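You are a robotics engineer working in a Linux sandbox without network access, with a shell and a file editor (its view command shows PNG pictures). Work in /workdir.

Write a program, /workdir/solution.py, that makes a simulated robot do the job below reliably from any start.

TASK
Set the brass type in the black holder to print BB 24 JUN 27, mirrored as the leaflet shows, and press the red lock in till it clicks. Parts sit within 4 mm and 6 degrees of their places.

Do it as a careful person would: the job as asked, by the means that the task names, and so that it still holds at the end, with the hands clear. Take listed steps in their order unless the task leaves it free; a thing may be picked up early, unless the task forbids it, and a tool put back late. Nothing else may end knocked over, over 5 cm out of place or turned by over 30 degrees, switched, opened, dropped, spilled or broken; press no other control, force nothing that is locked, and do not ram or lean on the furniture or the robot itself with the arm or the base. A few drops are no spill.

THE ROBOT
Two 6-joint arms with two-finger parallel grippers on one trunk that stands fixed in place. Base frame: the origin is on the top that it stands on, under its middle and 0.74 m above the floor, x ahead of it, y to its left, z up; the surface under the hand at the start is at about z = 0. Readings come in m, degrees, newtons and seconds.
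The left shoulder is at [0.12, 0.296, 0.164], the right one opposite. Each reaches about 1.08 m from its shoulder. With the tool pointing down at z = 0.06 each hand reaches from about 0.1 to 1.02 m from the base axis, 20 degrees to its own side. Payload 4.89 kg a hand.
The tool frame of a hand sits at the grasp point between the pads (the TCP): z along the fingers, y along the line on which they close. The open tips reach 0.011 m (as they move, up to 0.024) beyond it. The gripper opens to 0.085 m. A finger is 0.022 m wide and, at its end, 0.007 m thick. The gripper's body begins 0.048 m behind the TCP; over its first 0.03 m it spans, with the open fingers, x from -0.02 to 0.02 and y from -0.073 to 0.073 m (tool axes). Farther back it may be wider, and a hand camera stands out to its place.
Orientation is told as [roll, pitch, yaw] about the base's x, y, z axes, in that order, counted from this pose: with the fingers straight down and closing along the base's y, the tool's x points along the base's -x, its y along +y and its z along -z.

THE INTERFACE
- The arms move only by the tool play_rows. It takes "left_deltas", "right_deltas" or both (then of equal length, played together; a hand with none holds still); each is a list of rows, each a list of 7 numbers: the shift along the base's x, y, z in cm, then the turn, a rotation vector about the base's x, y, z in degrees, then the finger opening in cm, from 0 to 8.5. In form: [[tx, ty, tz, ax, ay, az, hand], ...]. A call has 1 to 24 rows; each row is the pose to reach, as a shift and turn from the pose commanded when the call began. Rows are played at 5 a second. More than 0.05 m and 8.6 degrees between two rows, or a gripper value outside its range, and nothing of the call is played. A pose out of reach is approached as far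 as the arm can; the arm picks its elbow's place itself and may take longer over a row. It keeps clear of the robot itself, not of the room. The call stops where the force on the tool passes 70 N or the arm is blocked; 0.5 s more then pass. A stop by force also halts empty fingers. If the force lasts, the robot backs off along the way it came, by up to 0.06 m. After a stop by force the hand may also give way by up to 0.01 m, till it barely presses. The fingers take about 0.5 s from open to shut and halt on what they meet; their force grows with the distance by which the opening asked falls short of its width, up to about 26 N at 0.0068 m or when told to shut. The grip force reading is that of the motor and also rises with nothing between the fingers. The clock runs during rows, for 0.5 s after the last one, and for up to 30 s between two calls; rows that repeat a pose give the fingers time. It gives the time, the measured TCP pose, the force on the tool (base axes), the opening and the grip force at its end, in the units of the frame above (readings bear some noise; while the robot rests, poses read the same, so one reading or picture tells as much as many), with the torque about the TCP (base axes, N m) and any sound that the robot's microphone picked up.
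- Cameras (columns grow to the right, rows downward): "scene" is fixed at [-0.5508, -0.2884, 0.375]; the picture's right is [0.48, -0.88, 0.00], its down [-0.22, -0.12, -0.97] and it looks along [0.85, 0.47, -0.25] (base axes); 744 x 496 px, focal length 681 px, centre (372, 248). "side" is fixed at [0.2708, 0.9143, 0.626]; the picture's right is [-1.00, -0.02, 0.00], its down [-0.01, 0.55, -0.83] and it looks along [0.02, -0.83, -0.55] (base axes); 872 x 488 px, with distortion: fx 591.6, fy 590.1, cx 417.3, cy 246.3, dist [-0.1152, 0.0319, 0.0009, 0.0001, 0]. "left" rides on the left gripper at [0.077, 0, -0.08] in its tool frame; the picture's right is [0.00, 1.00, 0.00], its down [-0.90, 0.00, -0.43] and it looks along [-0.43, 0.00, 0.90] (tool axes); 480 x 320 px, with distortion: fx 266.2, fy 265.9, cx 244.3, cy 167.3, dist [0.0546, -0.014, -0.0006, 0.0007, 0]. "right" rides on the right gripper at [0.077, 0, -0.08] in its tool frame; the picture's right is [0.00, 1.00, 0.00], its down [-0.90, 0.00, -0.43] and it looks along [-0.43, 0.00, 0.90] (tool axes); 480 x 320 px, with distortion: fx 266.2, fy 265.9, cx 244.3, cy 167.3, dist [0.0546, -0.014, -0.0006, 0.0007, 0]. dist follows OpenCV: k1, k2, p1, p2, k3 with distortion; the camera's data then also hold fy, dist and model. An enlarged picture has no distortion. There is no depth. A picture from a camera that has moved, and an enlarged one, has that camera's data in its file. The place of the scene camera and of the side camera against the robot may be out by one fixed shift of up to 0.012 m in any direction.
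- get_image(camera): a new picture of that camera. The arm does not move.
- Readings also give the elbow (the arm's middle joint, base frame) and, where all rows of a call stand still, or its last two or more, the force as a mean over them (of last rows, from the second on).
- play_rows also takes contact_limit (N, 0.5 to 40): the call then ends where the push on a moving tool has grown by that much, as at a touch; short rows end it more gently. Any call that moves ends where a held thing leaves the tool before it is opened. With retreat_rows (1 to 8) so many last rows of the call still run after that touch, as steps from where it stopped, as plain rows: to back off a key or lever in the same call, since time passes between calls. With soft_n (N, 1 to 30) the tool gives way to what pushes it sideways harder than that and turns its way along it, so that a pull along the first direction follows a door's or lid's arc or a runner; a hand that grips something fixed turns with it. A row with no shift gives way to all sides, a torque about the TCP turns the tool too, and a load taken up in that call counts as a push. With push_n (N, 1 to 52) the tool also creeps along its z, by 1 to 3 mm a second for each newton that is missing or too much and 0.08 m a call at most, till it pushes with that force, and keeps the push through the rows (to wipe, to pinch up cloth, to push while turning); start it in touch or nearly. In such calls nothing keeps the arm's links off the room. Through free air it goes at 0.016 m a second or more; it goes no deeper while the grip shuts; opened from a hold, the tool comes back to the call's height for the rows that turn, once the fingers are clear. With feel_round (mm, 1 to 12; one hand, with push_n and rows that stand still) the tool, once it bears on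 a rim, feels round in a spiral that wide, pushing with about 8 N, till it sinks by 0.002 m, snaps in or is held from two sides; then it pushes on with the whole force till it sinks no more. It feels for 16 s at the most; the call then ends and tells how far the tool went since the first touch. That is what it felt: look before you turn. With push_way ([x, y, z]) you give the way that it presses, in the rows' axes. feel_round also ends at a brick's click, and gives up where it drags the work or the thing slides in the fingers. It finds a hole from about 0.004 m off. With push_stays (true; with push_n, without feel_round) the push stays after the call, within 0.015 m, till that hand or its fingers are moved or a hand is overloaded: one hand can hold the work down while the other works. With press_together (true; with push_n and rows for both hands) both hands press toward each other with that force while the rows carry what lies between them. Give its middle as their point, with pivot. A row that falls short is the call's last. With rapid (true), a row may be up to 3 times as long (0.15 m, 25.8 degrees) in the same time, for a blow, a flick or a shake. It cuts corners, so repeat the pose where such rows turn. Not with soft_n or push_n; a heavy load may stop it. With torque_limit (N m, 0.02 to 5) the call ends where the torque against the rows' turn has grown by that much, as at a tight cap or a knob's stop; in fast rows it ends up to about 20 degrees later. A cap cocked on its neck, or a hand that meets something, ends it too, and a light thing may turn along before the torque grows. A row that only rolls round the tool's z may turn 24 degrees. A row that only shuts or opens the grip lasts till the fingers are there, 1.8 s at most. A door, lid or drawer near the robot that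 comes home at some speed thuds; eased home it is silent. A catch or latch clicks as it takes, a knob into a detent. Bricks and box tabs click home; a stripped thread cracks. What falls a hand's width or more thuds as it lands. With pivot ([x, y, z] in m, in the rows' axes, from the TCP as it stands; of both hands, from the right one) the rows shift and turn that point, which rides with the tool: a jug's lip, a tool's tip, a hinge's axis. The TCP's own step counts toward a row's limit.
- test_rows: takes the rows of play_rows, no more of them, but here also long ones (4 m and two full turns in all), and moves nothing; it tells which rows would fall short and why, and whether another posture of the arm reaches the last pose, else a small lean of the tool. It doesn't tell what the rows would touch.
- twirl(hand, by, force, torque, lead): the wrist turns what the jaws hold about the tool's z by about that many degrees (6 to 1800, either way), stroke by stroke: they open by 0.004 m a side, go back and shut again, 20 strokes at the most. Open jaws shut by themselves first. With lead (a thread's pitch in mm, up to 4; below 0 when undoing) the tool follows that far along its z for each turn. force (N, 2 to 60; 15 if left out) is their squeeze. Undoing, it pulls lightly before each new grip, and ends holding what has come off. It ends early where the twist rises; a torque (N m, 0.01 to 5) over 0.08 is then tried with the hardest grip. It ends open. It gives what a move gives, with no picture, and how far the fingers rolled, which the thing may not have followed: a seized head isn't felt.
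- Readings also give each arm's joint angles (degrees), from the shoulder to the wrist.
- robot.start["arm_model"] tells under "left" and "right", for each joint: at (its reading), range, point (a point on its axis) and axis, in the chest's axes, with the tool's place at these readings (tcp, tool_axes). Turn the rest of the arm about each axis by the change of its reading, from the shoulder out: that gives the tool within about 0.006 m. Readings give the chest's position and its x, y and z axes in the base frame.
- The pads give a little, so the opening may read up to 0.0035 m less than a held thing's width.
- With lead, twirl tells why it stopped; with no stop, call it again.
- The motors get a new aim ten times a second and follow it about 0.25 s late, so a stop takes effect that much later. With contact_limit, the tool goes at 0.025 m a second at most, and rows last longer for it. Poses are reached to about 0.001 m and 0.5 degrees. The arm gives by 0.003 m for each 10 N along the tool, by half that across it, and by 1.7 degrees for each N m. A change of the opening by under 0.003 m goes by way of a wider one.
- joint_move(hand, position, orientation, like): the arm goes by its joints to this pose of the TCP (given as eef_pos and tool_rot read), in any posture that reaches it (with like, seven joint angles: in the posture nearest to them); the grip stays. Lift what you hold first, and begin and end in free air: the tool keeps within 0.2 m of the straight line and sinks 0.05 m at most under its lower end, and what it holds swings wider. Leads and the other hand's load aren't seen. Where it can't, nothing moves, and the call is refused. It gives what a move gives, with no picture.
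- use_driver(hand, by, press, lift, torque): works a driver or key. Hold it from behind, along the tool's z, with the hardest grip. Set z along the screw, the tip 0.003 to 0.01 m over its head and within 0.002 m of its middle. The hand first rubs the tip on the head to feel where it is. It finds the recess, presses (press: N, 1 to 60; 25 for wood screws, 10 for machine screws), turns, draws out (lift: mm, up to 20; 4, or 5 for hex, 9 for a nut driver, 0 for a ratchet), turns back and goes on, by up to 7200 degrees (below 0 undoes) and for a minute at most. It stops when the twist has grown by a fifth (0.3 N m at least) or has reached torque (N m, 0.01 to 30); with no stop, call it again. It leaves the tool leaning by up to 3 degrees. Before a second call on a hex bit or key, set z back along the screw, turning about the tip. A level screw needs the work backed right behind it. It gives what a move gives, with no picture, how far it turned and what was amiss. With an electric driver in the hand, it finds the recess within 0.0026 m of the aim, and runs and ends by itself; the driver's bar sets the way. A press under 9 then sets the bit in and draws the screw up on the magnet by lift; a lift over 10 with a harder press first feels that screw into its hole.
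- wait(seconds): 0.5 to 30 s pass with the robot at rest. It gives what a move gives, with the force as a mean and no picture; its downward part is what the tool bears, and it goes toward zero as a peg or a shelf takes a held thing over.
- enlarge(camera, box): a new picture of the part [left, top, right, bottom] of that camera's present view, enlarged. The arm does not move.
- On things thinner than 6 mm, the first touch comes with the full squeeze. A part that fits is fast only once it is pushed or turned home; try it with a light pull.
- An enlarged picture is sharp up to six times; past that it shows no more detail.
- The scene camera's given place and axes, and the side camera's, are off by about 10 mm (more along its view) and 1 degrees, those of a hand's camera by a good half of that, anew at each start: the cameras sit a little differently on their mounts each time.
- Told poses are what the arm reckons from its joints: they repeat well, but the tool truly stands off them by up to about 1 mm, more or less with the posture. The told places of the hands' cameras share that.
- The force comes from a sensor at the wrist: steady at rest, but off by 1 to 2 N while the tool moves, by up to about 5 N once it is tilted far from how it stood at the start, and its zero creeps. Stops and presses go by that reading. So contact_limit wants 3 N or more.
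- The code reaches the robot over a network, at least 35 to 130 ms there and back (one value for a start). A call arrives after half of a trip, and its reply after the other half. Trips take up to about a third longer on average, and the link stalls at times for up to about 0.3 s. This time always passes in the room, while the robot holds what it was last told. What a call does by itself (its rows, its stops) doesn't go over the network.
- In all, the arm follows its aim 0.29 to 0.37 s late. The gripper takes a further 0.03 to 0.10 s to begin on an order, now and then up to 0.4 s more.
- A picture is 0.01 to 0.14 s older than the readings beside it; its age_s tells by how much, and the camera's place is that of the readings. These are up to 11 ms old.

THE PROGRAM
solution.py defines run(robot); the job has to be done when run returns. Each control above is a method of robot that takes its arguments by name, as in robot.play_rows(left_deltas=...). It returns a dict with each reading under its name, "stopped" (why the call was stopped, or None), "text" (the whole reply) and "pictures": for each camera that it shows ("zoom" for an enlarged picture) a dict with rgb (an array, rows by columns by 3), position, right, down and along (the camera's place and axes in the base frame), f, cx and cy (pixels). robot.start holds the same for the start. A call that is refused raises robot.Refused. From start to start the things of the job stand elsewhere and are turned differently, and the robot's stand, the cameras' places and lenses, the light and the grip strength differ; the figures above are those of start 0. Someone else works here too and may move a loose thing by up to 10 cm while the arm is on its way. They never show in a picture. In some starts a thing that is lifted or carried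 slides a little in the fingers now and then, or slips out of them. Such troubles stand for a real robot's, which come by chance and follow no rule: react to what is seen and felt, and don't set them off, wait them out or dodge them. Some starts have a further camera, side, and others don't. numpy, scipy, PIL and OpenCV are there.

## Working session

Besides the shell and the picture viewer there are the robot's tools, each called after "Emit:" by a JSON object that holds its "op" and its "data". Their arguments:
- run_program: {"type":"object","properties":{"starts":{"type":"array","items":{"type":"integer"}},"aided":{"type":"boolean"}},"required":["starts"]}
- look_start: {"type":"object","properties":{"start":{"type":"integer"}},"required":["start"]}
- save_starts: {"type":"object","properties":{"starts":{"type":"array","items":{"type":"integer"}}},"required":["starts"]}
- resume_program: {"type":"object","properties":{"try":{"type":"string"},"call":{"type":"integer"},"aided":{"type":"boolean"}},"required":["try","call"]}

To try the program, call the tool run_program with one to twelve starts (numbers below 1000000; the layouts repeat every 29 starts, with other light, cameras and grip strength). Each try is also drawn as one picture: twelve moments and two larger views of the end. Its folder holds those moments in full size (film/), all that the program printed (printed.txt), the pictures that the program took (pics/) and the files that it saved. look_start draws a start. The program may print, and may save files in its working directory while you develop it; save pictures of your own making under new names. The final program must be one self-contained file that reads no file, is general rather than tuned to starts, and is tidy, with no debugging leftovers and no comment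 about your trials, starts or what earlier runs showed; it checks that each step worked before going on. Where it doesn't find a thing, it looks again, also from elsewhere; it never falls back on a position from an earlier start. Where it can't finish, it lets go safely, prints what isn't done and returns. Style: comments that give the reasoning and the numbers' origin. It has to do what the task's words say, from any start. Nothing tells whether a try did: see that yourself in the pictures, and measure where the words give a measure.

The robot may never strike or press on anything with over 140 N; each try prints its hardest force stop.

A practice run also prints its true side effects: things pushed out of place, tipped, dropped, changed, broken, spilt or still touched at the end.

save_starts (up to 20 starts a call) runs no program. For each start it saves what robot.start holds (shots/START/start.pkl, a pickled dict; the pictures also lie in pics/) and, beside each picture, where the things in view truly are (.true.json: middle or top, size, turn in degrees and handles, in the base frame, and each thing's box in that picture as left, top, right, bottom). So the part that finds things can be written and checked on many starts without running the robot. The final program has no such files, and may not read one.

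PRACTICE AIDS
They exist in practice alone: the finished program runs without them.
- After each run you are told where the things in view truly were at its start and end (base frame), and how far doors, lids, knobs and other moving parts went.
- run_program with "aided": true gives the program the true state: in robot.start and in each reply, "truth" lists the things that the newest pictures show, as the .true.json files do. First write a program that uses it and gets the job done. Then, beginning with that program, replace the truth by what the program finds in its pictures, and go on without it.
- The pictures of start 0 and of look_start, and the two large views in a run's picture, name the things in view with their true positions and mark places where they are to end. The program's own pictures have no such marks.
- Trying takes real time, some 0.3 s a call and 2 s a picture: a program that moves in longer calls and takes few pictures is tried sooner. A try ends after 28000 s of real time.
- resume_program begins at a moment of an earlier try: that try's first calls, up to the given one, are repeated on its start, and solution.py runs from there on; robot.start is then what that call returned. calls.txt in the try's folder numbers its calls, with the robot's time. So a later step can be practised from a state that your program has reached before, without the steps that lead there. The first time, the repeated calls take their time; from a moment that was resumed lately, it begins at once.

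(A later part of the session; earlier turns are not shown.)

```bash
cd /workdir; cat src/4_arm.py src/5_bench.py
```

```text
# ---------------------------------------------------------------------------------------
# An arm
# ---------------------------------------------------------------------------------------

ROW_SHIFT, ROW_TURN = 0.04, 8 * DEG     # a little under the most that one row may do
ROWS_A_CALL = 20                        # keeps the turn of a call under half a round
CARRY = 0.095                           # TCP height: a held part clears the set slugs by 1 cm
HIGH = 0.34                             # TCP height: the fingers clear the leaflet by 5 cm
WIDE = 0.085                            # fully open, the fingers hide least of the picture
DOWN = np.diag([-1.0, 1.0, -1.0, 1.0])  # the tool's axes at roll, pitch and yaw zero
WRIST, WRIST_OFFSET = 0.242, 0.134      # arm model: behind the TCP, beside the arm's plane


class Trouble(Exception):
    """A step did not work and may be tried again; the text says what was seen or felt."""


class Lost(Exception):
    """The job cannot go on."""


def tool_at(position, yaw=0.0, pitch=0.0, roll=0.0):
    turn = Rotation.from_euler("xyz", [roll, pitch, yaw]).as_rotvec()
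    return pose_of(position, turn) @ DOWN


@lru_cache(None)
def hand_balls(opening):
    """The hand in tool axes: points on the fingers, then the camera, palm and wrist."""
    points = [np.linspace(left, right, 5) for finger in finger_sections(opening)
              for pair in pairwise(finger) for section in np.linspace(*pair, 3)
              for left, right in (section[[0, 2]], section[[1, 3]])]
    balls = [(0.082, 0, -0.088, 0.027), (0.05, 0, -0.1, 0.015), (0, 0, -WRIST, 0.062)]
    balls += [(0, 0, z, 0.044) for z in (-0.11, -0.14, -0.17, -0.2)]
    return np.vstack([np.pad(np.vstack(points), [(0, 0), (0, 1)]), balls])


class Arm:
    """One arm with its gripper and its camera."""

    def __init__(self, robot, name):
        self.robot, self.name, self.reading = robot, name, robot.start
        self.side = 1 if name == "left" else -1
        self.foot = np.array(robot.start["arm_model"][name]["point"][0][:2])
        self.parking = tool_at((0.38, self.side * 0.56, HIGH + 0.02))   # leaves the other all the table
        self.camera = Camera(robot.start["pictures"][name], self.pose)
        # Rows count from the commanded pose. Joint friction leaves the measured pose some
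        # 0.3 mm off it, so the commanded one is kept here.
        self.aim, self.grip = self.pose, WIDE
        self.load = None      # what the hand holds: a Part with its pose in tool axes
        self.holder = None    # the holder's pose; the two arms differ on it by a millimetre or two
        self.heard_click = False

    @property
    def pose(self):
        roll, pitch, yaw = np.array(self.reading[self.name + "_tool_rot"]) * DEG
        return tool_at(self.reading[self.name + "_eef_pos"], yaw, pitch, roll)

    @property
    def opening(self):
        return round(self.reading[self.name + "_opening"], 3)

    @property  # DEV
    def force(self):  # DEV
        return np.array(self.reading[self.name + "_wrist_force"])  # DEV
  # DEV
    def heading(self, pose):
        """The yaw at which the last joint would stand in the middle of its range."""
        x, y = apply(pose, (0, 0, -WRIST))[:2] - self.foot
        return np.arctan2(y, x) + self.side * np.arcsin(min(WRIST_OFFSET / np.hypot(x, y), 1))

    def coordinates(self, pose):
        """Position, yaw, pitch and roll, with the yaw counted as the last joint winds."""
        roll, pitch, yaw = Rotation.from_matrix((pose @ DOWN)[:3, :3]).as_euler("xyz")
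        heading = self.heading(pose)
        return np.array([*pose[:3, 3], heading + wrap(yaw - heading), pitch, roll])

    def path(self, way, shift=ROW_SHIFT, turn=ROW_TURN):
        """Poses in even steps along a way, without its first one."""
        poses = []
        for a, b in pairwise(map(self.coordinates, way)):
            turned = np.hypot(b[3] - a[3], b[4] - a[4]) + abs(b[5] - a[5])
            count = int(np.ceil(max(np.linalg.norm((b - a)[:3]) / shift, turned / turn)))
            poses += [tool_at(c[:3], *c[3:]) for c in np.linspace(a, b, count + 1)[1:]]
        return poses or [way[-1]]

    def hull(self, pose, opening):
        """Balls, as rows of x, y, z and radius, that take in the hand and the wrist."""
        heading = self.heading(pose)
        across = np.array([-np.sin(heading), np.cos(heading), 0])
        back = np.cross(across, pose[:3, 2])
        knuckle = apply(pose, (0, 0, -WRIST)) + 0.1 * back / np.linalg.norm(back)
        hand = hand_balls(opening)
        return np.vstack([np.column_stack([apply(pose, hand[:, :3]), hand[:, 3]]),
                          [*knuckle, 0.06], [*(knuckle + self.side * 0.127 * across), 0.06]])

    def rows(self, poses):
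        rows, last = [], np.zeros(3)
        for pose in poses:
            # Past half a round, the turn has to be told the long way.
            short = turn_of(pose @ inverse(self.aim))
            long = short * (1 - 2 * np.pi / max(np.linalg.norm(short), 1e-9))
            last = min(short, long, key=lambda turn: np.linalg.norm(turn - last))
            rows.append([*(pose - self.aim)[:3, 3] * 100, *last / DEG, self.grip * 100])
        return {self.name + "_deltas": np.array(rows).tolist()}

    def reaches(self, way):
        """Whether the arm can follow this way from where it is without meeting the robot."""
        poses = self.path([self.aim, *way], shift=0.5, turn=50 * DEG)
        if any(abs(self.coordinates(pose)[3] - self.heading(pose)) > 168 * DEG for pose in way):
            return False   # the last joint ends at 175 degrees
        try:
            return "every row is in reach" in self.robot.test_rows(**self.rows(poses))["text"]
        except self.robot.Refused:
            return False

    def play(self, poses, **options):
        """Pass through these poses, a row each. Says whether the last one was reached."""
        for first in range(0, len(poses), ROWS_A_CALL):
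            batch = poses[first:first + ROWS_A_CALL]
            self.reading = self.robot.play_rows(**self.rows(batch), **options)
            self.heard_click |= bool(re.search(r"heard.*(snap|click)", self.reading["text"]))
            stopped = bool(self.reading["stopped"])
            way, self.aim = (batch[-1] - self.aim)[:3, 3], batch[-1].copy()
            if stopped and way.any():   # the commanded pose is then as far along as the tool got
                self.aim[:3, 3] += way * (way @ (self.pose - self.aim)[:3, 3]) / (way @ way)
            shift, turn = between(self.aim, self.pose)
            astray = shift > 2 * MM or turn > 1.5 * DEG
            # A tenth of each small miss is taken over, so that the kept pose cannot drift.
            off = inverse(self.aim) @ self.pose
            self.aim = self.pose if astray else nudged(self.aim, 0.1 * np.r_[off[:3, 3], turn_of(off)])
            if self.load and self.opening < 10 * MM:
                kind, self.load = self.load.kind, None
                raise Trouble(f"{kind} slipped out of the fingers")
            if stopped or astray:
                return False
        return True

    def move(self, *way):
        """Follow a way through free air; more gently with a part in the hand."""
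        shift = 0.025 if self.load else ROW_SHIFT
        if self.play(self.path([self.aim, *way], shift)):
            return
        # After a press, the first move ends off by as much as the arm had given way.
        near = not self.reading["stopped"] and between(self.aim, way[-1])[0] < 0.02
        if not (near and self.play(self.path([self.aim, way[-1]], shift))):
            raise Trouble(f"the {self.name} arm stopped short ({self.reading['stopped']})")

    def feel(self, goal, shift, force=4.0):
        """Move to the goal unless something is touched. Says whether the goal was reached."""
        return self.play(self.path([self.aim, goal], shift), contact_limit=force)

        if opening != self.grip:
            self.grip = opening
            self.play([self.aim] * 4)   # the fingers may take 0.4 s to begin and 0.5 s to move

    def look(self, points=None):
        """A picture of all that the camera sees, or enlarged round these points."""
        camera, size = self.camera, self.camera.size
        middle, zoom = size / 2, 1.0
        if points is not None:
            seen = apply(inverse(nudged(self.pose @ camera.mount, camera.error)), points)
            pixels = seen[:, :2] / np.maximum(seen[:, 2:], 0.01) * camera.f + camera.centre
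            low, high = np.clip([pixels.min(axis=0), pixels.max(axis=0)], 0, size)
            middle = (low + high) / 2
            zoom = np.clip(np.min(size / np.maximum(high - low, 1)), 1, 6)
        corner = np.clip(middle - size / zoom / 2, 0, size - size / zoom)
        box = [*corner, *np.minimum(corner + size / zoom, size)]
        picture = self.robot.enlarge(camera=self.name, box=list(map(float, box)))["pictures"]["zoom"]
        if points is None:
            camera.learn_colour_cast(picture["rgb"])
        return View(picture, camera, self.opening)


# ---------------------------------------------------------------------------------------
# What is known of the table, and ways over it
# ---------------------------------------------------------------------------------------

# The robot's camera mast with its foot and bracket. The robot's own checks leave the
# hand cameras out, so it is kept clear of here.
MAST = [(pose_of((0, 0, 0.043)), (0.092, 0.092, 0.086)),
        (pose_of((-0.026, 0, 0.095)), (0.19, 0.056, 0.022)),
        (pose_of((-0.06, 0, 0.45)), (0.16, 0.04, 0.7))]

# A map of the table before the robot: its middle, half sizes and cell size.
MAP = level(0.32, 0, 0, 0), (0.22, 0.36), 5 * MM


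def above(tool, height=CARRY):
    return raised(tool, max(0, height - tool[2, 3]))


def same_place(a, b):
    """Whether two sightings are of one part: the middles of two are 16 mm apart or more."""
    return between(a, b)[0] < 12 * MM


def face_down(tool):
    """The most upright way to set a part down from this grip, leaning 50 degrees at most."""
    return next(face for face in FACES if (face @ tool)[2, 2] < -np.cos(51 * DEG))


def rolls_needed(face):
    """The quarter turns that stand a part up from this face."""
    return round(1 - face[2, 2])


@dataclass
class Grip:
    tool: np.ndarray   # in the part's frame
    width: float
    lean: float
    regrips: int       # how often the part has to be put down before it can go into the pocket

    @property
    def opening(self):
        return round(self.width + 9 * MM, 3)   # parts may stand as little as 16 mm apart


def grips(part):
    """All the ways to take a part as it lies.

    Leaning grips reach parts near the robot. A part that is taken with a lean of 45
    degrees and put down with the opposite lean has been rolled onto its next face.
    """
    face = resting_face(part.pose)
    size = np.abs(face[:3, :3]) @ SIZE[part.kind]
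    for lean, quarter in product(np.array([0, 15, -15, 30, -30, 45, -45, 60, -60]) * DEG, range(4)):
        length, width = size[quarter % 2], size[1 - quarter % 2]
        # The tips go 12.5 mm deep, which keeps them above the rims of the pocket and of the
        # trays. Their lower corner stays 3.5 mm off the ground, also after a roll.
        up = max(size[2] - 12.5 * MM, (3.5 + 11 * abs(np.sin(lean))) * MM) - size[2] / 2
        aside = max(length - 12.5 * MM, (3.5 + 11 * np.cos(lean)) * MM) - length / 2
        aside *= np.sign(lean) * (abs(lean) > 40 * DEG)
        # The pocket needs a grip from straight above and across the 28 mm, in which the
        # 22 mm wide fingers stay 2 mm clear of the part that was set before.
        plain = face is FACES[0] and lean == 0 and quarter % 2 == 0
        along = max(0, 13 * MM - size[0] / 2) * plain
        tool = (inverse(face) @ level(along, 0, up, quarter * 90 * DEG) @ tool_at((aside, 0, 0), 0, lean)
                @ pose_of((0, 0, -tip_reach(width))))
        yield Grip(tool, width, abs(lean), 0 if plain else 1 + rolls_needed(face_down(tool)))


class Bench:
    """The things on the table, as last seen."""

    def __init__(self):
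        self.holder = self.leaflet = None
        self.loose, self.placed = [], []   # placed: the row so far
        self.bare = np.zeros(grid(*MAP[1:]).shape[:2], np.uint8)

    @property
    def parts(self):
        return self.loose + self.placed

    @property
    def missing(self):
        """The kinds of which the row needs more than are known."""
        known = [part.kind for part in self.parts]
        return [kind for kind in SIZE if known.count(kind) < ROW.count(kind)]

    def note(self, part):
        """Take in a sighting. It replaces what stood there, or the oldest of its kind."""
        self.loose = [other for other in self.loose if not same_place(other.pose, part.pose)]
        self.loose.append(part)
        alike = [other for other in self.parts if other.kind == part.kind]
        if len(alike) > max(1, ROW.count(part.kind)):
            self.loose.remove(alike[0])

    def in_holder(self, point):
        """A point's place along the holder, or None if it is not over the black block."""
        local = apply(inverse(self.holder), point)
        return local[0] if np.all(np.abs(local[:2]) < BLOCK) else None

    def floor(self, point):
        """The level under a point: the pocket's floor, else between table and tray floor."""
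        return TRAY_FLOOR / 2 if self.in_holder(point) is None else FLOOR

    def hidden(self, view, parts):
        """The pixels that the fingers, the leaflet or these parts take up."""
        width, depth, height = LEAFLET
        section = [(0, 0), (height / np.tan(LEAFLET_SLOPE), height), (depth, 0)]
        leaflet = [(x, y, z) for x in (-width / 2, width / 2) for y, z in section]
        mask = paint(view.fingers(), view.project(apply(self.leaflet, leaflet)))
        for part in parts:
            mask |= view.silhouette(part.pose, SIZE[part.kind] + 3 * MM)
        return mask

    def explained(self, view, parts):
        """The hidden pixels and those of the holder's red marks."""
        mask = self.hidden(view, parts)
        for mark in MARKS:
            ring = outline(mark + [[-2 * MM], [2 * MM]], MARK_TOP)
            paint(mask, view.project(apply(self.holder, ring)))
        return mask

    def distances(self, points, parts):
        """How far each point is from the leaflet, the mast, the holder and these parts."""
        # The leaflet and the mast are known to some 4 mm, the rest to a millimetre.
        x, y, z = np.moveaxis(apply(inverse(self.leaflet), points), -1, 0)
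        front = z * np.cos(LEAFLET_SLOPE) - y * np.sin(LEAFLET_SLOPE)
        leaflet = np.max([front, np.abs(x) - LEAFLET[0] / 2, y - LEAFLET[1], z - LEAFLET[2]], axis=0)
        gaps = [leaflet - 4 * MM] + [box_distance(points, *box) - 4 * MM for box in MAST]
        block = box_distance(points, self.holder, (*2 * BLOCK, 2 * MARK_TOP))
        pocket = box_distance(points, raised(self.holder, FLOOR + 0.1), (*2 * POCKET, 0.2))
        plate = self.holder @ pose_of((*PLATE.mean(axis=0), 0))
        gaps += [np.maximum(block, -pocket),
                 box_distance(points, plate, (*np.ptp(PLATE, axis=0), 2 * SCREWS[0, 2]))]
        return np.min(gaps + [box_distance(points, part.pose, SIZE[part.kind]) for part in parts], axis=0)

    def in_sight(self, view, pose, points):
        """Which of these points on a part have nothing else in front of them."""
        others = [part for part in self.parts if not same_place(part.pose, pose)]
        ray = np.arange(3, 45, 2)[:, None] * MM * view.sight(pose[:3, 3])
        return self.distances(apply(pose, points)[:, None] + ray, others).min(axis=1) > 0

    def room(self, arm, way, opening, ignore=None, load=None):
        """The clearance of a hand along a way, with its load if that is given."""
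        balls = []
        for pose in arm.path(way, shift=0.012):
            balls.append(arm.hull(pose, opening))
            if load is not None:
                balls.append(np.pad(apply(pose @ load.pose, corners(SIZE[load.kind])), [(0, 0), (0, 1)]))
        points, radii = np.vstack(balls)[:, :3], np.vstack(balls)[:, 3]
        others = [part for part in self.parts if part is not ignore]
        return np.min(np.minimum(self.distances(points, others), points[:, 2]) - radii)

    def route(self, arm, goal, then=()):
        """The lowest clear way to the goal, from which the arm can go on as told; or None.

        It leads straight there, or turns the hand over the holder, where there is most room.
        """
        def room(way):
            return self.room(arm, way, arm.grip or arm.opening, load=arm.load)

        margin = min(2 * MM, room([above(arm.aim)]) - 0.2 * MM)   # a tight spot may be left
        if room([goal]) < margin:
            return None
        for height in (CARRY, 0.2, HIGH):
            up, down = above(arm.aim, height), above(goal, height)
            middle = [pose_of((*(self.holder - pose)[:2, 3], 0)) @ pose for pose in (up, down)]
            for way in ([up, down, goal], [up, *middle, down, goal], [up, middle[1], down, goal]):
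                if room(way) > margin and arm.reaches([*way, *then]):
                    return way
        return None

    def free_spots(self, near):
        """Places on the bare table with room for a part and the fingers, the best first."""
        middle, half, step = MAP
        points = apply(middle, np.pad(grid(half, step), [(0, 0), (0, 0), (0, 1)]))[::4, ::4]
        bare = cv2.distanceTransform(np.pad(self.bare, 1), cv2.DIST_L2, 3)[1:-1, 1:-1] * step
        room = 0.034   # the longest slug needs 26 mm round its middle
        spots = points[np.minimum(bare[::4, ::4], self.distances(points, self.parts)) > room]
        # Near the holder both arms reach straight down.
        return sorted(spots, key=lambda point: np.linalg.norm(point[:2] - self.holder[:2, 3])
                      + 0.3 * np.linalg.norm(point[:2] - near[:2, 3]))
```

```bash
cd /workdir; sed -n 1,290p src/6_job.py
```

```text
# ---------------------------------------------------------------------------------------
# Getting about and looking
# ---------------------------------------------------------------------------------------

# Poses to search the table from, as x, y to the arm's own side, pitch in degrees. The first
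# three take in that arm's half; the others see past the fingers, the leaflet and the mast.
OUTLOOKS = [(0.32, 0.16, 30), (0.38, 0.27, 0), (0.34, 0.02, 5),
            (0.40, 0.36, 32), (0.28, 0.02, 32), (0.52, 0.42, 0), (0.52, 0.22, 10), (0.42, 0.10, 20)]


class Explorer:
    """The two arms as carriers of cameras. One is at work while the other is parked."""

    def __init__(self, robot):
        self.arms = [Arm(robot, "right"), Arm(robot, "left")]
        self.bench = Bench()

    def try_to_go(self, goal):
        way = self.bench.route(self.arm, goal)
        if way is not None:
            self.arm.move(*way)
        return way is not None

    def go(self, goal):
        if not self.try_to_go(goal):
            raise Trouble(f"there is no clear way for the {self.arm.name} hand")

    def use(self, arm):
        if arm is not self.arm:
            self.go(self.arm.parking)
            self.arm = arm
            if arm.holder is not None:
                self.bench.holder = arm.holder

    def arms_for(self, point):
        """Both arms, the one on the point's side first; near the middle, the one at work."""
        return sorted(self.arms, key=lambda arm: -arm.side * point[1] - 0.2 * (arm is self.arm))

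    def prepare(self):
        """Calibrate each hand's camera and let it search its half of the table."""
        for arm in self.arms:
            arm.move(above(arm.aim, HIGH))
        self.arms[1].move(self.arms[1].parking)
        for arm in self.arms:
            self.use(arm)
            self.find_fixtures()
            for x, y, pitch in OUTLOOKS[:3]:
                if self.try_to_go(tool_at((x, y * arm.side, HIGH), 0, pitch * DEG)):
                    self.scan()

    def find_fixtures(self):
        """Find the holder and the leaflet, and calibrate this hand's camera on the holder."""
        arm, bench = self.arm, self.bench
        for x, y, twist in [(0.30, 0, 0), (0.30, 0.1, 20), (0.24, -0.1, -20),
                            (0.38, -0.1, 40), (0.36, 0.2, -40)]:
            overviews = []
            for pitch in (-15, 12):
                arm.move(above(arm.aim, HIGH), tool_at((x, y * arm.side, HIGH + 0.02), 0, pitch * DEG))
                overviews.append(arm.look())
            holder = find_holder(overviews[-1])
            leaflet = find_leaflet(overviews) if bench.leaflet is None else bench.leaflet
            if holder is None or leaflet is None:
                continue
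            bench.holder, bench.leaflet = holder, leaflet
            if self.calibrate_camera(twist * DEG):
                # With the camera's true place the same pictures tell the leaflet's better.
                better = find_leaflet(overviews)
                bench.leaflet = leaflet if better is None else better
                dbg("leaflet", fmt(bench.leaflet @ pose_of((0, 0.1015, 0))))  # DEV
                return
        raise Lost("the holder or the leaflet was not found")

    def facing_holder(self, yaw, distance, aside=0.0):
        """A pose that shows the holder 10 degrees above the picture's middle, clear of the fingers."""
        tool = tool_at((0, 0, 0), yaw)
        eye = tool @ self.arm.camera.mount @ pose_of(turn=(10 * DEG, 0, 0))
        return pose_of(self.bench.holder[:3, 3] - apply(eye, (aside, 0, distance))) @ tool

    def calibrate_camera(self, twist):
        """Turns tell a camera's shift, distances its tilt, and steps aside its roll."""
        arm, bench = self.arm, self.bench
        plate = apply(bench.holder, outline(PLATE + [[-0.02], [0.02]], PLATE_TOP))
        views, sightings = [], []
        for yaw, *stand in [(0, 0.34, -0.08), (0, 0.34, 0.08), (0, 0.22),
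                            (80, 0.32), (80, 0.43), (-80, 0.43), (-80, 0.32)]:
            if self.try_to_go(self.facing_holder(yaw * DEG + twist, *stand)):
                view = arm.look(plate)
                sighting = find_holder(view, bench.holder)
                if sighting is not None:
                    views.append(view)
                    sightings.append(sighting)
        dbg("calibration views", len(views))  # DEV
        if len(views) < 4:
            return False
        error, holder, worst = calibrate(views, sightings)
        dbg("calibrated", arm.name, round(worst / MM, 2), fmt(holder), fmt(nudged(np.eye(4), error)))  # DEV
        if worst > 3 * MM:   # twice what the arm's and the views' scatter explain
            return False
        arm.camera.error, arm.holder, bench.holder = error, holder, holder
        return True

    def scan(self):
        """Note the bare table, and read each patch of brass or red that is not yet known.

        Gives the patches that stay unread, each as whether it is red and its place.
        """
        arm, bench, unread = self.arm, self.bench, []
        wide = arm.look()
        bench.bare |= wide.flatten(bare_table(wide) & (1 - bench.hidden(wide, [])), *MAP)
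        for red in (False, True):
            mask = tint(wide, LOCK if red else SLUGS[0])

            def unknown():
                return mask & (1 - widened(wide, bench.explained(wide, bench.parts), 3 * MM))

            while patches := blobs(wide, unknown()):
                points, blob = patches[0]
                spot = points.mean(axis=0)
                # What lies farther off or is larger than this is none of the job's parts.
                if -0.1 < spot[0] < 0.75 and abs(spot[1]) < 0.6 and np.ptp(points, axis=0).max() < 0.2:
                    self.read(np.vstack([points + corner for corner in corners([0.06, 0.06, 0])]), red)
                    unread += [(red, rest.mean(axis=0)) for rest, _ in blobs(wide, unknown() & blob)]
                mask &= 1 - blob
        dbg("  unread", [(red, (spot[:2] / MM).round().tolist()) for red, spot in unread])  # DEV
        return unread

    def read(self, points, red):
        """Note the upright parts in a picture enlarged round these points."""
        bench, view = self.bench, self.arm.look(points)
        if red:
            hidden = bench.explained(view, [part for part in bench.parts if part.kind != LOCK])
            found = find_lock(view, points.mean(axis=0), hidden, bench)
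        else:
            found = find_slugs(view, bench.hidden(view, bench.placed), bench)
        for part in found:
            bench.note(part)
            dbg("  found", part.kind, fmt(part.pose))  # DEV

    def examine(self, spot, red):
        """Look at an unread patch from all round, and note it if it is a missing part."""
        bench, views = self.bench, []
        around = spot + corners([0.09, 0.09, 0.05])
        # The spot lies between the open fingers, 7 cm beyond their tips. With the camera
        # leaning down it is seen at 45 degrees; near the robot only other leans are in reach.
        stances = [(azimuth, -15, 0) for azimuth in range(-150, 180, 60)]
        stances += product(range(-135, 180, 45), [35], [0, 90, -90, 180])
        for arm in self.arms_for(spot):
            self.use(arm)
            arm.set_grip(WIDE)
            for azimuth, lean, spin in stances:
                tool = (level(*spot, arm.heading(pose_of(spot)) + azimuth * DEG)
                        @ tool_at((0, 0, 0), 0, lean * DEG) @ level(0, 0, 0, spin * DEG)
                        @ pose_of((0.02, 0, -0.08)))
                sight = (tool @ arm.camera.mount)[:3, 3] - spot
                if all(view.sight(spot) @ sight < np.cos(38 * DEG) * np.linalg.norm(sight) for view in views):
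                    if self.try_to_go(tool):
                        views.append(arm.look(around))
            if len(views) >= 3:
                break
        if not red:
            for view in views:
                for part in find_slugs(view, bench.hidden(view, bench.parts), bench):
                    bench.note(part)
        hidden = [bench.explained(view, bench.parts) for view in views]
        REC.note("examine", spot, red, len(views), snapshot(bench))  # DEV
        fits = [find_fallen(views, hidden, kind, spot, bench) for kind in bench.missing if (kind == LOCK) == red]
        if any(fits):
            bench.note(min(filter(None, fits), key=lambda result: result[0])[1])
            dbg("  fallen", bench.loose[-1].kind, fmt(bench.loose[-1].pose), bench.loose[-1].pose[:3, 2].round(2))  # DEV

    def outlooks(self):
        """Take a camera to one place after another: first near where it is, then everywhere."""
        self.arm.set_grip(WIDE)
        here = self.arm.aim[:2, 3]
        for height in (0.22, HIGH):
            yield self.try_to_go(tool_at((*here, height), self.arm.coordinates(self.arm.aim)[3]))
        for places, arm in product((OUTLOOKS[:3], OUTLOOKS[3:]), self.arms_for(here)):
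            self.use(arm)
            arm.set_grip(WIDE)
            for x, y, pitch in places:
                yield self.try_to_go(tool_at((x, y * arm.side, HIGH), 0, pitch * DEG))

    def search(self):
        """Find all the missing parts. What was moved or fell may also be in the way."""
        bench, examined = self.bench, []
        dbg("search", bench.missing)  # DEV
        for _ in filter(None, self.outlooks()):
            for red, spot in self.scan():
                wanted = any((kind == LOCK) == red for kind in bench.missing)
                # A second try is made, since the place may have been judged badly from afar.
                if wanted and sum(np.linalg.norm(spot - other) < 0.03 for other in examined) < 2:
                    examined.append(spot)
                    self.examine(spot, red)
            if not bench.missing:
                return
        raise Lost(f"{' and '.join(bench.missing)} could not be found")

    def see(self, kind, guess, spread=None, reach=8 * MM):
        """A part's pose, from a new picture of where it should be; or None."""
        view = self.arm.look(apply(guess, corners(SIZE[kind] + 2 * reach)))
        return refind(view, kind, guess, lying(guess) if spread is None else spread, reach, self.bench)


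# ---------------------------------------------------------------------------------------
# The job
# ---------------------------------------------------------------------------------------

# The pocket is 4.6 mm longer than the row. Gaps of 0.3 mm leave the lock 2.8 mm to go in.
GAP = 0.3 * MM
PLACES = [sum(SIZE[kind][0] + GAP for kind in ROW[:index + 1]) - SIZE[ROW[index]][0] / 2 - POCKET[0]
          for index in range(len(ROW))]
PLACES[-1] = POCKET[0] - 0.8 * MM - SIZE[LOCK][0] / 2   # its catch holds it near the end wall

# Between the pads a part can only slide, and turn about the line on which they close.
HELD = [5 * MM, MM, 5 * MM, 0.5 * DEG, 8 * DEG, 0.5 * DEG]
# One view tells height badly, so a set part is taken to be on the floor. If it stood
# on the rim, it would then seem over 5 mm out of place.
SEATED = [4 * MM, 4 * MM, 0.3 * MM, 0.3 * DEG, 0.3 * DEG, 5 * DEG]


class Typesetter(Explorer):
    def __init__(self, robot):
        super().__init__(robot)
        self.blocked = []      # tool poses at which a grip has failed
        self.missed = []       # poses at which a part was looked for in vain
        self.taken_at = None   # the tool pose at which the held part was taken
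        self.locked = False

    # ----- Taking a part and putting it down -----

    def options(self, arm, part):
        """The grips for which there is room, each with its tool pose; the best first."""
        ranked = []
        for grip in grips(part):
            tool = part.pose @ grip.tool
            room = self.bench.room(arm, [above(tool), tool], grip.opening, part)
            turn = abs(arm.coordinates(tool)[3] - arm.heading(tool))
            failures = sum(np.all(np.less(between(tool, other), (0.01, 10 * DEG))) for other in self.blocked)
            # Saving a regrip counts most, then room, a small lean and a small turn.
            cost = 5 * grip.regrips + 6 * failures - 150 * min(room, 6 * MM) + grip.lean + 0.1 * turn
            if room > MM:
                ranked.append((cost, grip, tool))
        return [option[1:] for option in sorted(ranked, key=lambda option: option[0])]

    def approach(self, part):
        """Bring a hand above the part, opened for the best grip that is in reach; gives that."""
        for arm in self.arms_for(part.pose[:3, 3]):
            self.use(arm)
            for grip, tool in self.options(arm, part):
                before, arm.grip = arm.grip, grip.opening   # the fingers go there on the way
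                way = self.bench.route(arm, above(tool), then=[tool])
                if way is not None:
                    dbg("pick", part.kind, arm.name, grip.regrips, round(grip.lean / DEG), grip.width, len(way))  # DEV
                    arm.move(*way)
                    return grip
                arm.grip = before
        raise Lost(f"{part.kind} is out of reach")

    def confirm(self, part):
        """Look at a loose part again, and forget it if it is gone. Someone may move it."""
        pose = self.see(part.kind, part.pose)
        if pose is not None:
            part.pose = pose
        elif not any(between(part.pose, other)[0] < 4 * MM for other in self.missed):
            # If the search finds it at this very place, the view was at fault.
            self.missed.append(part.pose)
            self.bench.loose.remove(part)
            raise Trouble(f"{part.kind} is no longer where it was seen")

    def pick(self, part):
        """Take the part and lift it. Says whether the grip is fit for the pocket."""
        grip = self.approach(part)
        arm = self.arm
        self.confirm(part)
        arm.move(above(part.pose @ grip.tool))
        arm.feel(part.pose @ grip.tool, 4 * MM)
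        self.confirm(part)
        tool = part.pose @ grip.tool
        shift, turn = between(tool, arm.pose)
        dbg("  beside", fmt(inverse(tool) @ arm.pose), "z", (apply(part.pose, corners(SIZE[part.kind]))[:, 2].min() / MM).round(1))  # DEV
        self.bench.loose.remove(part)   # if the grip fails, the part has to be found anew
        if shift > 5 * MM or turn > 8 * DEG:
            self.blocked.append(tool)
            raise Trouble(f"the fingers did not come down beside {part.kind}")
        if shift > MM:
            arm.feel(tool, MM)
        arm.set_grip(0.0)
```

```bash
cd /workdir; sed -n 290,540p src/6_job.py; cat dev/rec.py dev/chaos.py dev/tr.sh
```

```text
        arm.set_grip(0.0)
        if abs(arm.opening - grip.width) > 3.5 * MM:   # by that much the pads may give
            self.blocked.append(tool)
            raise Trouble(f"the fingers closed on {arm.opening / MM:.0f} mm, not on {part.kind}")
        # The pads square the part and centre it between them.
        offset = (inverse(arm.pose) @ tool)[:3, 3] * [1, 0, 1]
        arm.load, self.taken_at = Part(part.kind, pose_of(offset) @ inverse(grip.tool)), arm.aim
        arm.move(above(arm.aim))
        return grip.regrips == 0

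    def release(self):
        """Open just clear of the part and rise."""
        arm = self.arm
        arm.load = None
        arm.set_grip(arm.opening + 8 * MM)
        arm.move(raised(arm.aim, 0.02), above(arm.aim))

    def put_down(self, tool):
        """From above this tool pose, lower the held part till it stands, and let go."""
        if self.arm.feel(raised(tool, 8 * MM), 4 * MM):
            self.arm.feel(raised(tool, -5 * MM), MM)
        dbg("  stands", fmt(inverse(tool) @ self.arm.pose), self.arm.force)  # DEV
        self.release()

    def set_aside(self):
        """Put the held part on the bare table, as upright as can be and turned for its next grip."""
        arm, bench, load = self.arm, self.bench, self.arm.load
        face = face_down(inverse(load.pose))
        height = np.abs(face[2, :3]) @ SIZE[load.kind] / 2
        for spot in bench.free_spots(arm.aim)[:80]:
            poses = [level(*spot[:2], height, yaw) @ face for yaw in np.arange(0, 360, 30) * DEG]
            poses.sort(key=lambda pose: abs(arm.coordinates(pose @ inverse(load.pose))[3]
                                            - arm.coordinates(arm.aim)[3]))
            for pose in poses:
                tool = pose @ inverse(load.pose)
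                if bench.room(arm, [above(tool), tool], arm.opening + 8 * MM) < 2 * MM:
                    continue
                grip, again = next(iter(self.options(arm, Part(load.kind, pose))), (None, None))
                if grip is None or grip.regrips > rolls_needed(face):
                    continue
                way = bench.route(arm, above(tool), then=[tool, above(tool), above(again), again])
                if way is not None:
                    dbg("aside", fmt(pose), len(way))  # DEV
                    arm.move(*way)
                    self.put_down(tool)
                    bench.note(Part(load.kind, pose))
                    return
        raise Lost(f"there is no free place to put {load.kind} down")

    # ----- Setting a part -----

    def seat(self, index, holder):
        return holder @ pose_of((PLACES[index], 0, FLOOR + SIZE[ROW[index]][2] / 2))

    def check_place(self):
        """Look at the row's next place, and count its part as set if it sits there."""
        bench, index = self.bench, len(self.bench.placed)
        kind, seat = ROW[index], self.seat(index, bench.holder)
        pose = self.see(kind, seat, SEATED)
        if pose is None:
            return False
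        dbg("  at", kind, fmt(inverse(seat) @ pose), REC.t)  # DEV
        bench.note(Part(kind, pose))
        shift, turn = between(seat, pose)
        if shift > 3.2 * MM or turn > 4.5 * DEG:   # well within the 4 mm and 6 degrees allowed
            return False
        bench.placed.append(bench.loose.pop())
        return True

    def check_row(self):
        """Look over the row. From the first part that is out of place on, it counts as loose."""
        bench = self.bench
        self.arm.set_grip(WIDE)
        self.go(self.facing_holder(yaw_of(bench.holder) + np.pi / 2, 0.22))
        bench.loose, bench.placed = bench.parts, []
        for _ in ROW if self.locked else ROW[:-1]:
            if not self.check_place():
                break

    def measure(self):
        """Look at the held part and at the holder from one pose; gives the holder's pose.

        The arm's and the camera's own errors are then the same in both, and drop out.
        """
        arm, bench, load = self.arm, self.bench, self.arm.load
        held = Part(load.kind, self.see(load.kind, arm.pose @ load.pose, HELD, 10 * MM))
        if held.pose is None:
            raise Trouble(f"{load.kind} is not seen in the fingers as it was taken")
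        load.pose = inverse(arm.pose) @ held.pose
        view = arm.look(apply(bench.holder, outline(PLATE, PLATE_TOP)))
        REC.note("holder", bench.holder, bench.leaflet, [(p.kind, p.pose) for p in bench.parts + [held]])  # DEV
        holder, agreement = fit(view, bench.holder, holder_edges, [MM, MM, 0.3 * MM, 1e-3, 1e-3, 3e-3],
                                [2 * MM, 1.2 * MM, 0.8 * MM], bench.hidden(view, bench.parts + [held]))
        dbg("  holder", round(agreement, 2), fmt(inverse(bench.holder) @ holder), "held", fmt(load.pose @ DOWN))  # DEV
        return holder if agreement > 0.5 else bench.holder

    def lower(self, seat, lead):
        """Lower the held part into the pocket. Says whether it reached the floor.

        The pocket is only 1.5 mm wider than a part. One that touches the rim is lifted
        and tried a little to each side, so that nothing is dragged.
        """
        arm, load = self.arm, self.arm.load
        # A slug goes in clear of the one before. The lock has to ride in on its wedge.
        lead, force = (0, 8) if load.kind == LOCK else (lead, 4)
        for across in np.array([0, -0.7, 0.7, -1.4, 1.4]) * MM:
            entry = seat @ pose_of((lead, across, 0)) @ inverse(load.pose)
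            if across == 0:
                arm.move(above(entry))
            if not arm.feel(raised(entry, RIM - FLOOR + 3 * MM), 4 * MM):
                return False
            arm.feel(raised(entry, -2 * MM), 1.2 * MM, force)
            dbg("  down", fmt(inverse(seat) @ arm.pose @ load.pose), arm.force, bool(arm.reading["stopped"]))  # DEV
            if (arm.pose - entry)[2, 3] < 5 * MM:   # on the rim it would be 10 mm
                return True
        return False

    def insert(self):
        """Set the held part into the next place of the row."""
        arm, bench, load, index = self.arm, self.bench, self.arm.load, len(self.bench.placed)
        arm.heard_click = False
        for lead in (2 * MM, 5 * MM):
            self.go(above(self.seat(index, bench.holder) @ inverse(load.pose)))
            seat = self.seat(index, self.measure())
            home = seat @ inverse(load.pose)
            if bench.room(arm, [above(home), home], arm.opening, *bench.placed[-1:]) < 0:
                raise Trouble(f"{load.kind} has slid too far in the fingers")
            if self.lower(seat, lead):
                break
        else:
            raise Trouble(f"{load.kind} does not go into the pocket")
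        if load.kind != LOCK:   # slide it along the floor, up to the one before
            arm.feel(raised(home, (arm.aim - home)[2, 3]), 0.8 * MM, force=6)
            dbg("  slid", fmt(inverse(seat) @ arm.pose @ load.pose), arm.force, bool(arm.reading["stopped"]))  # DEV
        self.release()
        if load.kind == LOCK:
            self.press_lock(seat)
        elif not self.check_place():
            raise Trouble(f"{load.kind} does not sit in its place")

    def press_lock(self, seat):
        """Press on the lock with the shut fingertips, harder step by step, till it clicks."""
        arm = self.arm
        top = apply(seat, (0, 0, SIZE[LOCK][2] / 2 + tip_reach(0)))
        tool = tool_at(top, arm.coordinates(arm.aim)[3])
        if not arm.heard_click:
            arm.set_grip(0.0)
            arm.move(above(tool))
            arm.feel(raised(tool, 5 * MM), 3 * MM)
        for force in (12, 22, 32, 40):
            if not arm.heard_click:   # the arm gives by 0.3 mm a newton
                arm.feel(raised(tool, -3 * MM - 0.4 * MM * force), MM, force)
                dbg("  press", force, fmt(inverse(tool) @ arm.pose), arm.force, bool(arm.reading["stopped"]))  # DEV
        self.locked = arm.heard_click
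        arm.move(above(tool))
        if not self.locked:
            raise Trouble("the lock did not click")

    # ----- The whole -----

    def come_clear(self):
        """After trouble: rise with an empty hand; what it still holds is put on the table."""
        arm = self.arm
        if not arm.load and arm.grip == 0:
            arm.set_grip(arm.opening + 8 * MM)
        arm.move(above(arm.aim))
        if arm.load:
            self.set_aside()

    def strays(self):
        """The loose parts in the holder, from its plain end to its marks."""
        along = {part: self.bench.in_holder(part.pose[:3, 3]) for part in self.bench.loose}
        return sorted((part for part in along if along[part] is not None), key=along.get)

    def advance(self):
        """Move one part: out of the holder, into a better pose, or into its place."""
        bench = self.bench
        kind, strays = ROW[len(bench.placed)], self.strays()
        if strays:   # the holder is cleared from the open end, where the fingers have room
            part = strays[-1]
        else:
            part = min((part for part in bench.loose if part.kind == kind),
                       key=lambda part: between(part.pose, self.arm.aim)[0])
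        if self.pick(part) and part.kind == kind and not self.strays():
            self.insert()
        else:
            self.set_aside()

    def set_row(self):
        """Take one step after another, each chosen from what is known by then."""
        bench, troubled, in_doubt = self.bench, False, False
        for _ in range(80):   # the row takes nine steps, and a fallen part up to seven more
            try:
                if troubled:
                    self.come_clear()
                    troubled = False
                if self.locked:
                    return self.check_row()
                if bench.missing:
                    in_doubt = bool(bench.placed)   # what fell may have struck the row
                    self.search()
                    in_doubt |= bool(self.strays())
                elif in_doubt:
                    self.check_row()
                    in_doubt = False
                else:
                    self.advance()
                    in_doubt = len(bench.placed) == len(ROW) - 1   # the lock will fix it for good
            except Trouble as trouble:
                print(f"Trying again: {trouble}.")
                troubled = True
        raise Lost("too many steps have failed")

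    def withdraw(self):
        """Put back what is still held, and take the hand away."""
        arm = self.arm
        if arm.load:
            self.go(above(self.taken_at))
            self.put_down(self.taken_at)
        self.come_clear()
        if arm.holder is not None:
            self.go(arm.parking)

    def report(self):
        unset = ROW[len(self.bench.placed):]
        if not unset:
            print("The holder prints BB 24 JUN 27 and the lock has clicked.")
        elif self.locked:
            print(f"Not done: the lock has clicked, but {unset[0]} is not seen in its place.")
        else:
            print(f"Not done: still to be set are {', '.join(unset)}.")


def run(robot):
    typesetter = Typesetter(robot)
    failures = (Lost, Trouble, robot.Refused)
    try:
        typesetter.prepare()
        typesetter.set_row()
    except failures as reason:
        print(f"Giving up: {reason}.")
    try:
        typesetter.withdraw()
    except failures as reason:
        print(f"The hand could not withdraw: {reason}.")
    typesetter.report()


# ---- development only: record all calls ----
import pickle as _pk, time as _tm, traceback as _tb
_dbg=[]; _print=print
def dbg(*a): _dbg.append(f'[{len(REC.log)}] '+' '.join(map(str,a)))
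def print(*a):
    dbg(*a)
    if not str(a[0]).endswith('is set.'): _print(*a)
def snapshot(b): return b.holder,b.leaflet,[(p.kind,p.pose) for p in b.loose],[(p.kind,p.pose) for p in b.placed]
class _Rec:
    def __init__(s, r): s._r=r; s.start=r.start; s.Refused=r.Refused; s.log=[]; s.notes=[]; s.t=0.
    def note(s,*a): s.notes.append((len(s.log),)+a)
    def __getattr__(s, n):
        f=getattr(s._r,n)
        def g(**k):
            try: out=f(**k)
            except s._r.Refused as e:
                print('REFUSED',n,e); s.log.append((n,k,('refused',str(e)))); raise
            o=dict(out)
            if o.get('pictures'):
                o['pictures']={c:dict(p,rgb=cv2.imencode('.png',p['rgb'])[1]) for c,p in o['pictures'].items()}
            s.log.append((n,k,o)); s.t=out.get('time',s.t)
            if n=='play_rows' and 'heard' in out['text']: dbg([l for l in out['text'].split('\n') if 'heard' in l])
            return out
        return g
_run=run
def run(robot):
    global REC
    REC=r=_Rec(robot); t=_tm.process_time()
    if not {'left','right'}<=set(r.start.get('pictures') or ()):
        r.start=dict(r.start,arm_model={h:{'point':[[0.06,y,0]]} for h,y in (('left',.42),('right',-.42))},
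                     pictures={h:robot.get_image(camera=h)['pictures'][h] for h in ('left','right')})
    try: _run(r)
    except Exception: dbg(_tb.format_exc()); _print(_tb.format_exc()[-260:])
    finally:
        st=dict(r.start); st['pictures']={k:v for k,v in st['pictures'].items() if k in('left','right')}
        open('dev.txt','w').write('\n'.join(_dbg)+'\n')
        _pk.dump(r.notes,open('notes.pkl','wb'))
        _pk.dump((st,r.log),open('log.pkl','wb')); print('calls',len(r.log),'cpu',round(_tm.process_time()-t,1),'time',r.t)

# ---- development only: let go of parts in mid-carry ----
class CH: left=5; rng=None; on=False; kinds={}
_rows=Arm.rows; _play=Arm.play
def _crows(self,poses):
    out=_rows(self,poses)
    if CH.on:
        CH.on=False; r=out[self.name+'_deltas']; n=len(r)
        j=int(n*CH.rng.random()**0.25); r+=[list(r[-1]) for _ in range(4)]
        for k in range(j,min(j+3,n+1)): r[k][6]=5.0
        dbg('CHAOS',self.load.kind,j,n,fmt(poses[min(j,n-1)])[0])
    return out
def _cplay(self,poses,**o):
    if CH.rng is None: CH.rng=np.random.default_rng(int(self.robot.start['pictures']['left']['rgb'].sum()))
    if self.load and not o and 3<len(poses)<=20 and CH.left and self.aim[2,3]>0.08:
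        k=self.load.kind
        if CH.kinds.get(k,0)<1+(k==LOCK) and CH.rng.random()<{'7':.1,'2':.3,'JUN':.4,'4':.6,'BB':.9,LOCK:.9}[k]:
            CH.on=True; CH.left-=1; CH.kinds[k]=CH.kinds.get(k,0)+1
    return _play(self,poses,**o)
Arm.rows=_crows; Arm.play=_cplay
_p0=_print
def _print(*a):
    if not str(a[0]).startswith('Trying'): _p0(*a)
#!/bin/sh
# troubles of a run, in short
for d in /workdir/runs/$1_start*; do echo "$(basename $d): $(grep -h 'Trying\|Giving\|could not\|Not done\|Error' $d/dev.txt | sed 's/Trying again: //; s/ out of the fingers//; s/is no longer where it was seen/gone/' | tr '\n' ' ' | cut -c1-${2:-600})"; done
```

View /tmp/a.png

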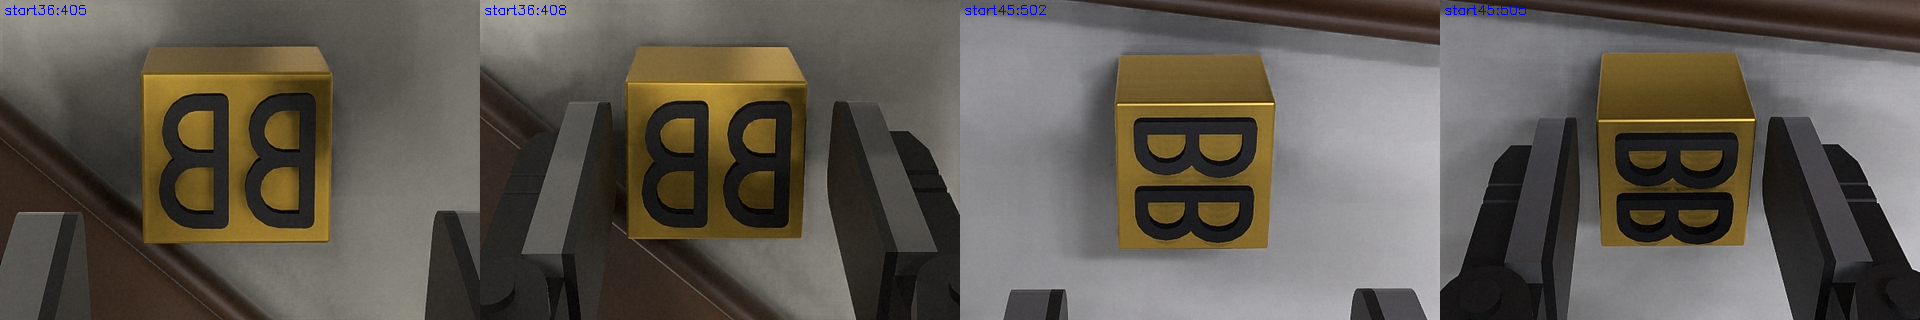

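```bash
cd /workdir; sed -n '/^\[49[0-9]\]/,/^\[53[0-9]\]/p' runs/029_start45/dev.txt | cut -c1-200; ls runs/029_start45; echo; tail -30 runs/029_start34/dev.txt | cut -c1-200
```

```text
[490]   holder 0.94 ([-0.0, -0.39, -0.24], [-0.0, -0.0, -0.01]) held ([5.15, 0.37, 24.39], [-0.3, 0.44, -0.21])
[493]   down ([2.36, 0.25, 1.04], [0.2, 0.24, 0.07]) [ 0.7 -0.3  0.2] True
[494]   slid ([0.1, -0.26, 1.03], [0.2, 0.14, 0.07]) [ 1.3 -1.3 -0.2] False
[497]   refind 2 0.9 0.91 ([0.1, -0.6, 0.81], [0.03, -0.3, -0.02])
[497]   at 2 ([0.1, -0.6, 0.81], [0.03, -0.3, -0.02]) 418.1
[500] pick BB right 0 0 0.028 3
[502]   refind BB 0.89 0.94 ([-0.67, 0.23, -1.57], [-0.06, 0.22, 0.13])
[505]   refind BB 0.84 0.93 ([0.17, 0.1, -0.25], [0.07, 0.04, -0.0])
[505]   beside ([-0.59, 0.85, 0.36], [-0.16, 0.13, 0.07]) z 0.3
[509] CHAOS BB 12 13 [324.85, -43.66, 95.0]
[510] Trying again: BB slipped out of the fingers.
[512] search ['BB']
[517]   found BB ([338.04, -73.32, 40.95], [0.02, -0.08, -99.32])
[517]   unread []
[520]   refind 7 0.92 0.92 ([0.42, -0.07, 0.38], [-0.01, 0.29, 0.17])
[520]   at 7 ([0.42, -0.07, 0.38], [-0.01, 0.29, 0.17]) 449.2
[521]   refind 2 0.92 0.9 ([0.9, 0.11, 0.57], [-0.04, 0.09, 0.24])
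[521]   at 2 ([0.9, 0.11, 0.57], [-0.04, 0.09, 0.24]) 449.2
[522]   refind JUN 0.94 0.82 ([0.53, 0.13, -0.29], [0.26, 0.1, -0.01])
[522]   at JUN ([0.53, 0.13, -0.29], [0.26, 0.1, -0.01]) 449.2
[523]   refind 4 0.96 0.84 ([0.4, 0.25, 0.44], [-0.02, 0.16, -0.29])
[523]   at 4 ([0.4, 0.25, 0.44], [-0.02, 0.16, -0.29]) 449.2
[524]   refind 2 0.94 0.78 ([0.49, -0.19, 0.03], [0.07, -0.09, -0.09])
[524]   at 2 ([0.49, -0.19, 0.03], [0.07, -0.09, -0.09]) 449.2
[525]   refind BB score 0.46 4
[526] pick BB right 0 0 0.028 3
[528]   refind BB 0.84 0.89 ([-0.04, -0.09, -0.2], [0.26, 0.22, 0.12])
[531]   refind BB 0.81 0.93 ([-0.05, -0.0, -0.63], [0.07, -0.03, -0.09])
calls.txt
dev.txt
film
film.png
log.pkl
notes.pkl
pics
printed.txt
solution.py

[225]   refind 2 0.87 0.89 ([1.3, -0.14, 0.52], [0.17, 0.16, 0.42])
[226]   holder 0.97 ([0.3, -0.39, -0.34], [0.01, -0.0, 0.04]) held ([2.96, -0.14, 23.74], [-0.17, 0.16, -0.42])
[229]   down ([2.19, 0.09, 0.8], [0.26, 0.06, -0.02]) [0.  0.6 0.4] True
[230]   slid ([-0.01, -0.11, 1.1], [-0.24, 0.07, -0.02]) [ 0.6  0.5 -0.1] False
[233]   refind 2 0.88 0.87 ([0.67, -0.37, 0.11], [0.07, -0.31, 0.04])
[233]   at 2 ([0.67, -0.37, 0.11], [0.07, -0.31, 0.04]) 273.9
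[234] pick BB right 0 0 0.028 3
[236]   refind BB 0.9 1.0 ([-0.52, -0.16, 1.0], [-0.08, 0.31, 0.01])
[239]   refind BB 0.84 0.93 ([0.04, -0.07, -0.68], [-0.04, -0.09, -0.0])
[239]   beside ([0.12, -0.01, -0.39], [-0.06, -0.22, -0.09]) z -0.2
[242] CHAOS BB 17 18 [326.21, 5.59, 95.0]
[243] Trying again: BB slipped out of the fingers.
[245] search ['BB']
[250]   unread [(False, [325.0, 0.0])]
[273]   fallen BB 7 [0.5, 0.56, 0.72, 0.8, 0.88]
[273]   evidence [0.0, 0.0, 0.93, 0.78, 0.0, 0.0, 0.2, 0.15] 0.93
[273]   fallen BB ([328.03, 1.37, 33.85], [26.36, -25.24, -87.67]) [-0.54 -0.01  0.84]
[276]   refind 7 0.92 0.92 ([0.45, -0.15, 0.32], [-0.09, 0.28, 0.15])
[276]   at 7 ([0.45, -0.15, 0.32], [-0.09, 0.28, 0.15]) 333.6
[277]   refind 2 0.93 0.88 ([0.52, -0.1, -0.17], [0.0, 0.07, -0.03])
[277]   at 2 ([0.52, -0.1, -0.17], [0.0, 0.07, -0.03]) 333.6
[278]   refind JUN 0.95 0.86 ([0.45, -0.36, -0.05], [0.09, -0.05, -0.18])
[278]   at JUN ([0.45, -0.36, -0.05], [0.09, -0.05, -0.18]) 333.6
[279]   refind 4 0.95 0.82 ([0.41, 0.16, -0.23], [0.12, 0.0, -0.12])
[279]   at 4 ([0.41, 0.16, -0.23], [0.12, 0.0, -0.12]) 333.6
[280]   refind 2 0.95 0.94 ([0.57, 0.01, 0.38], [-0.09, -0.26, -0.1])
[280]   at 2 ([0.57, 0.01, 0.38], [-0.09, -0.26, -0.1]) 333.6
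[281]   refind BB 0.8 0.43 ([5.2, -2.95, -0.01], [0.08, -0.1, -7.71])
[283] Giving up: BB is out of reach.
[286] Not done: still to be set are BB, lock.
```

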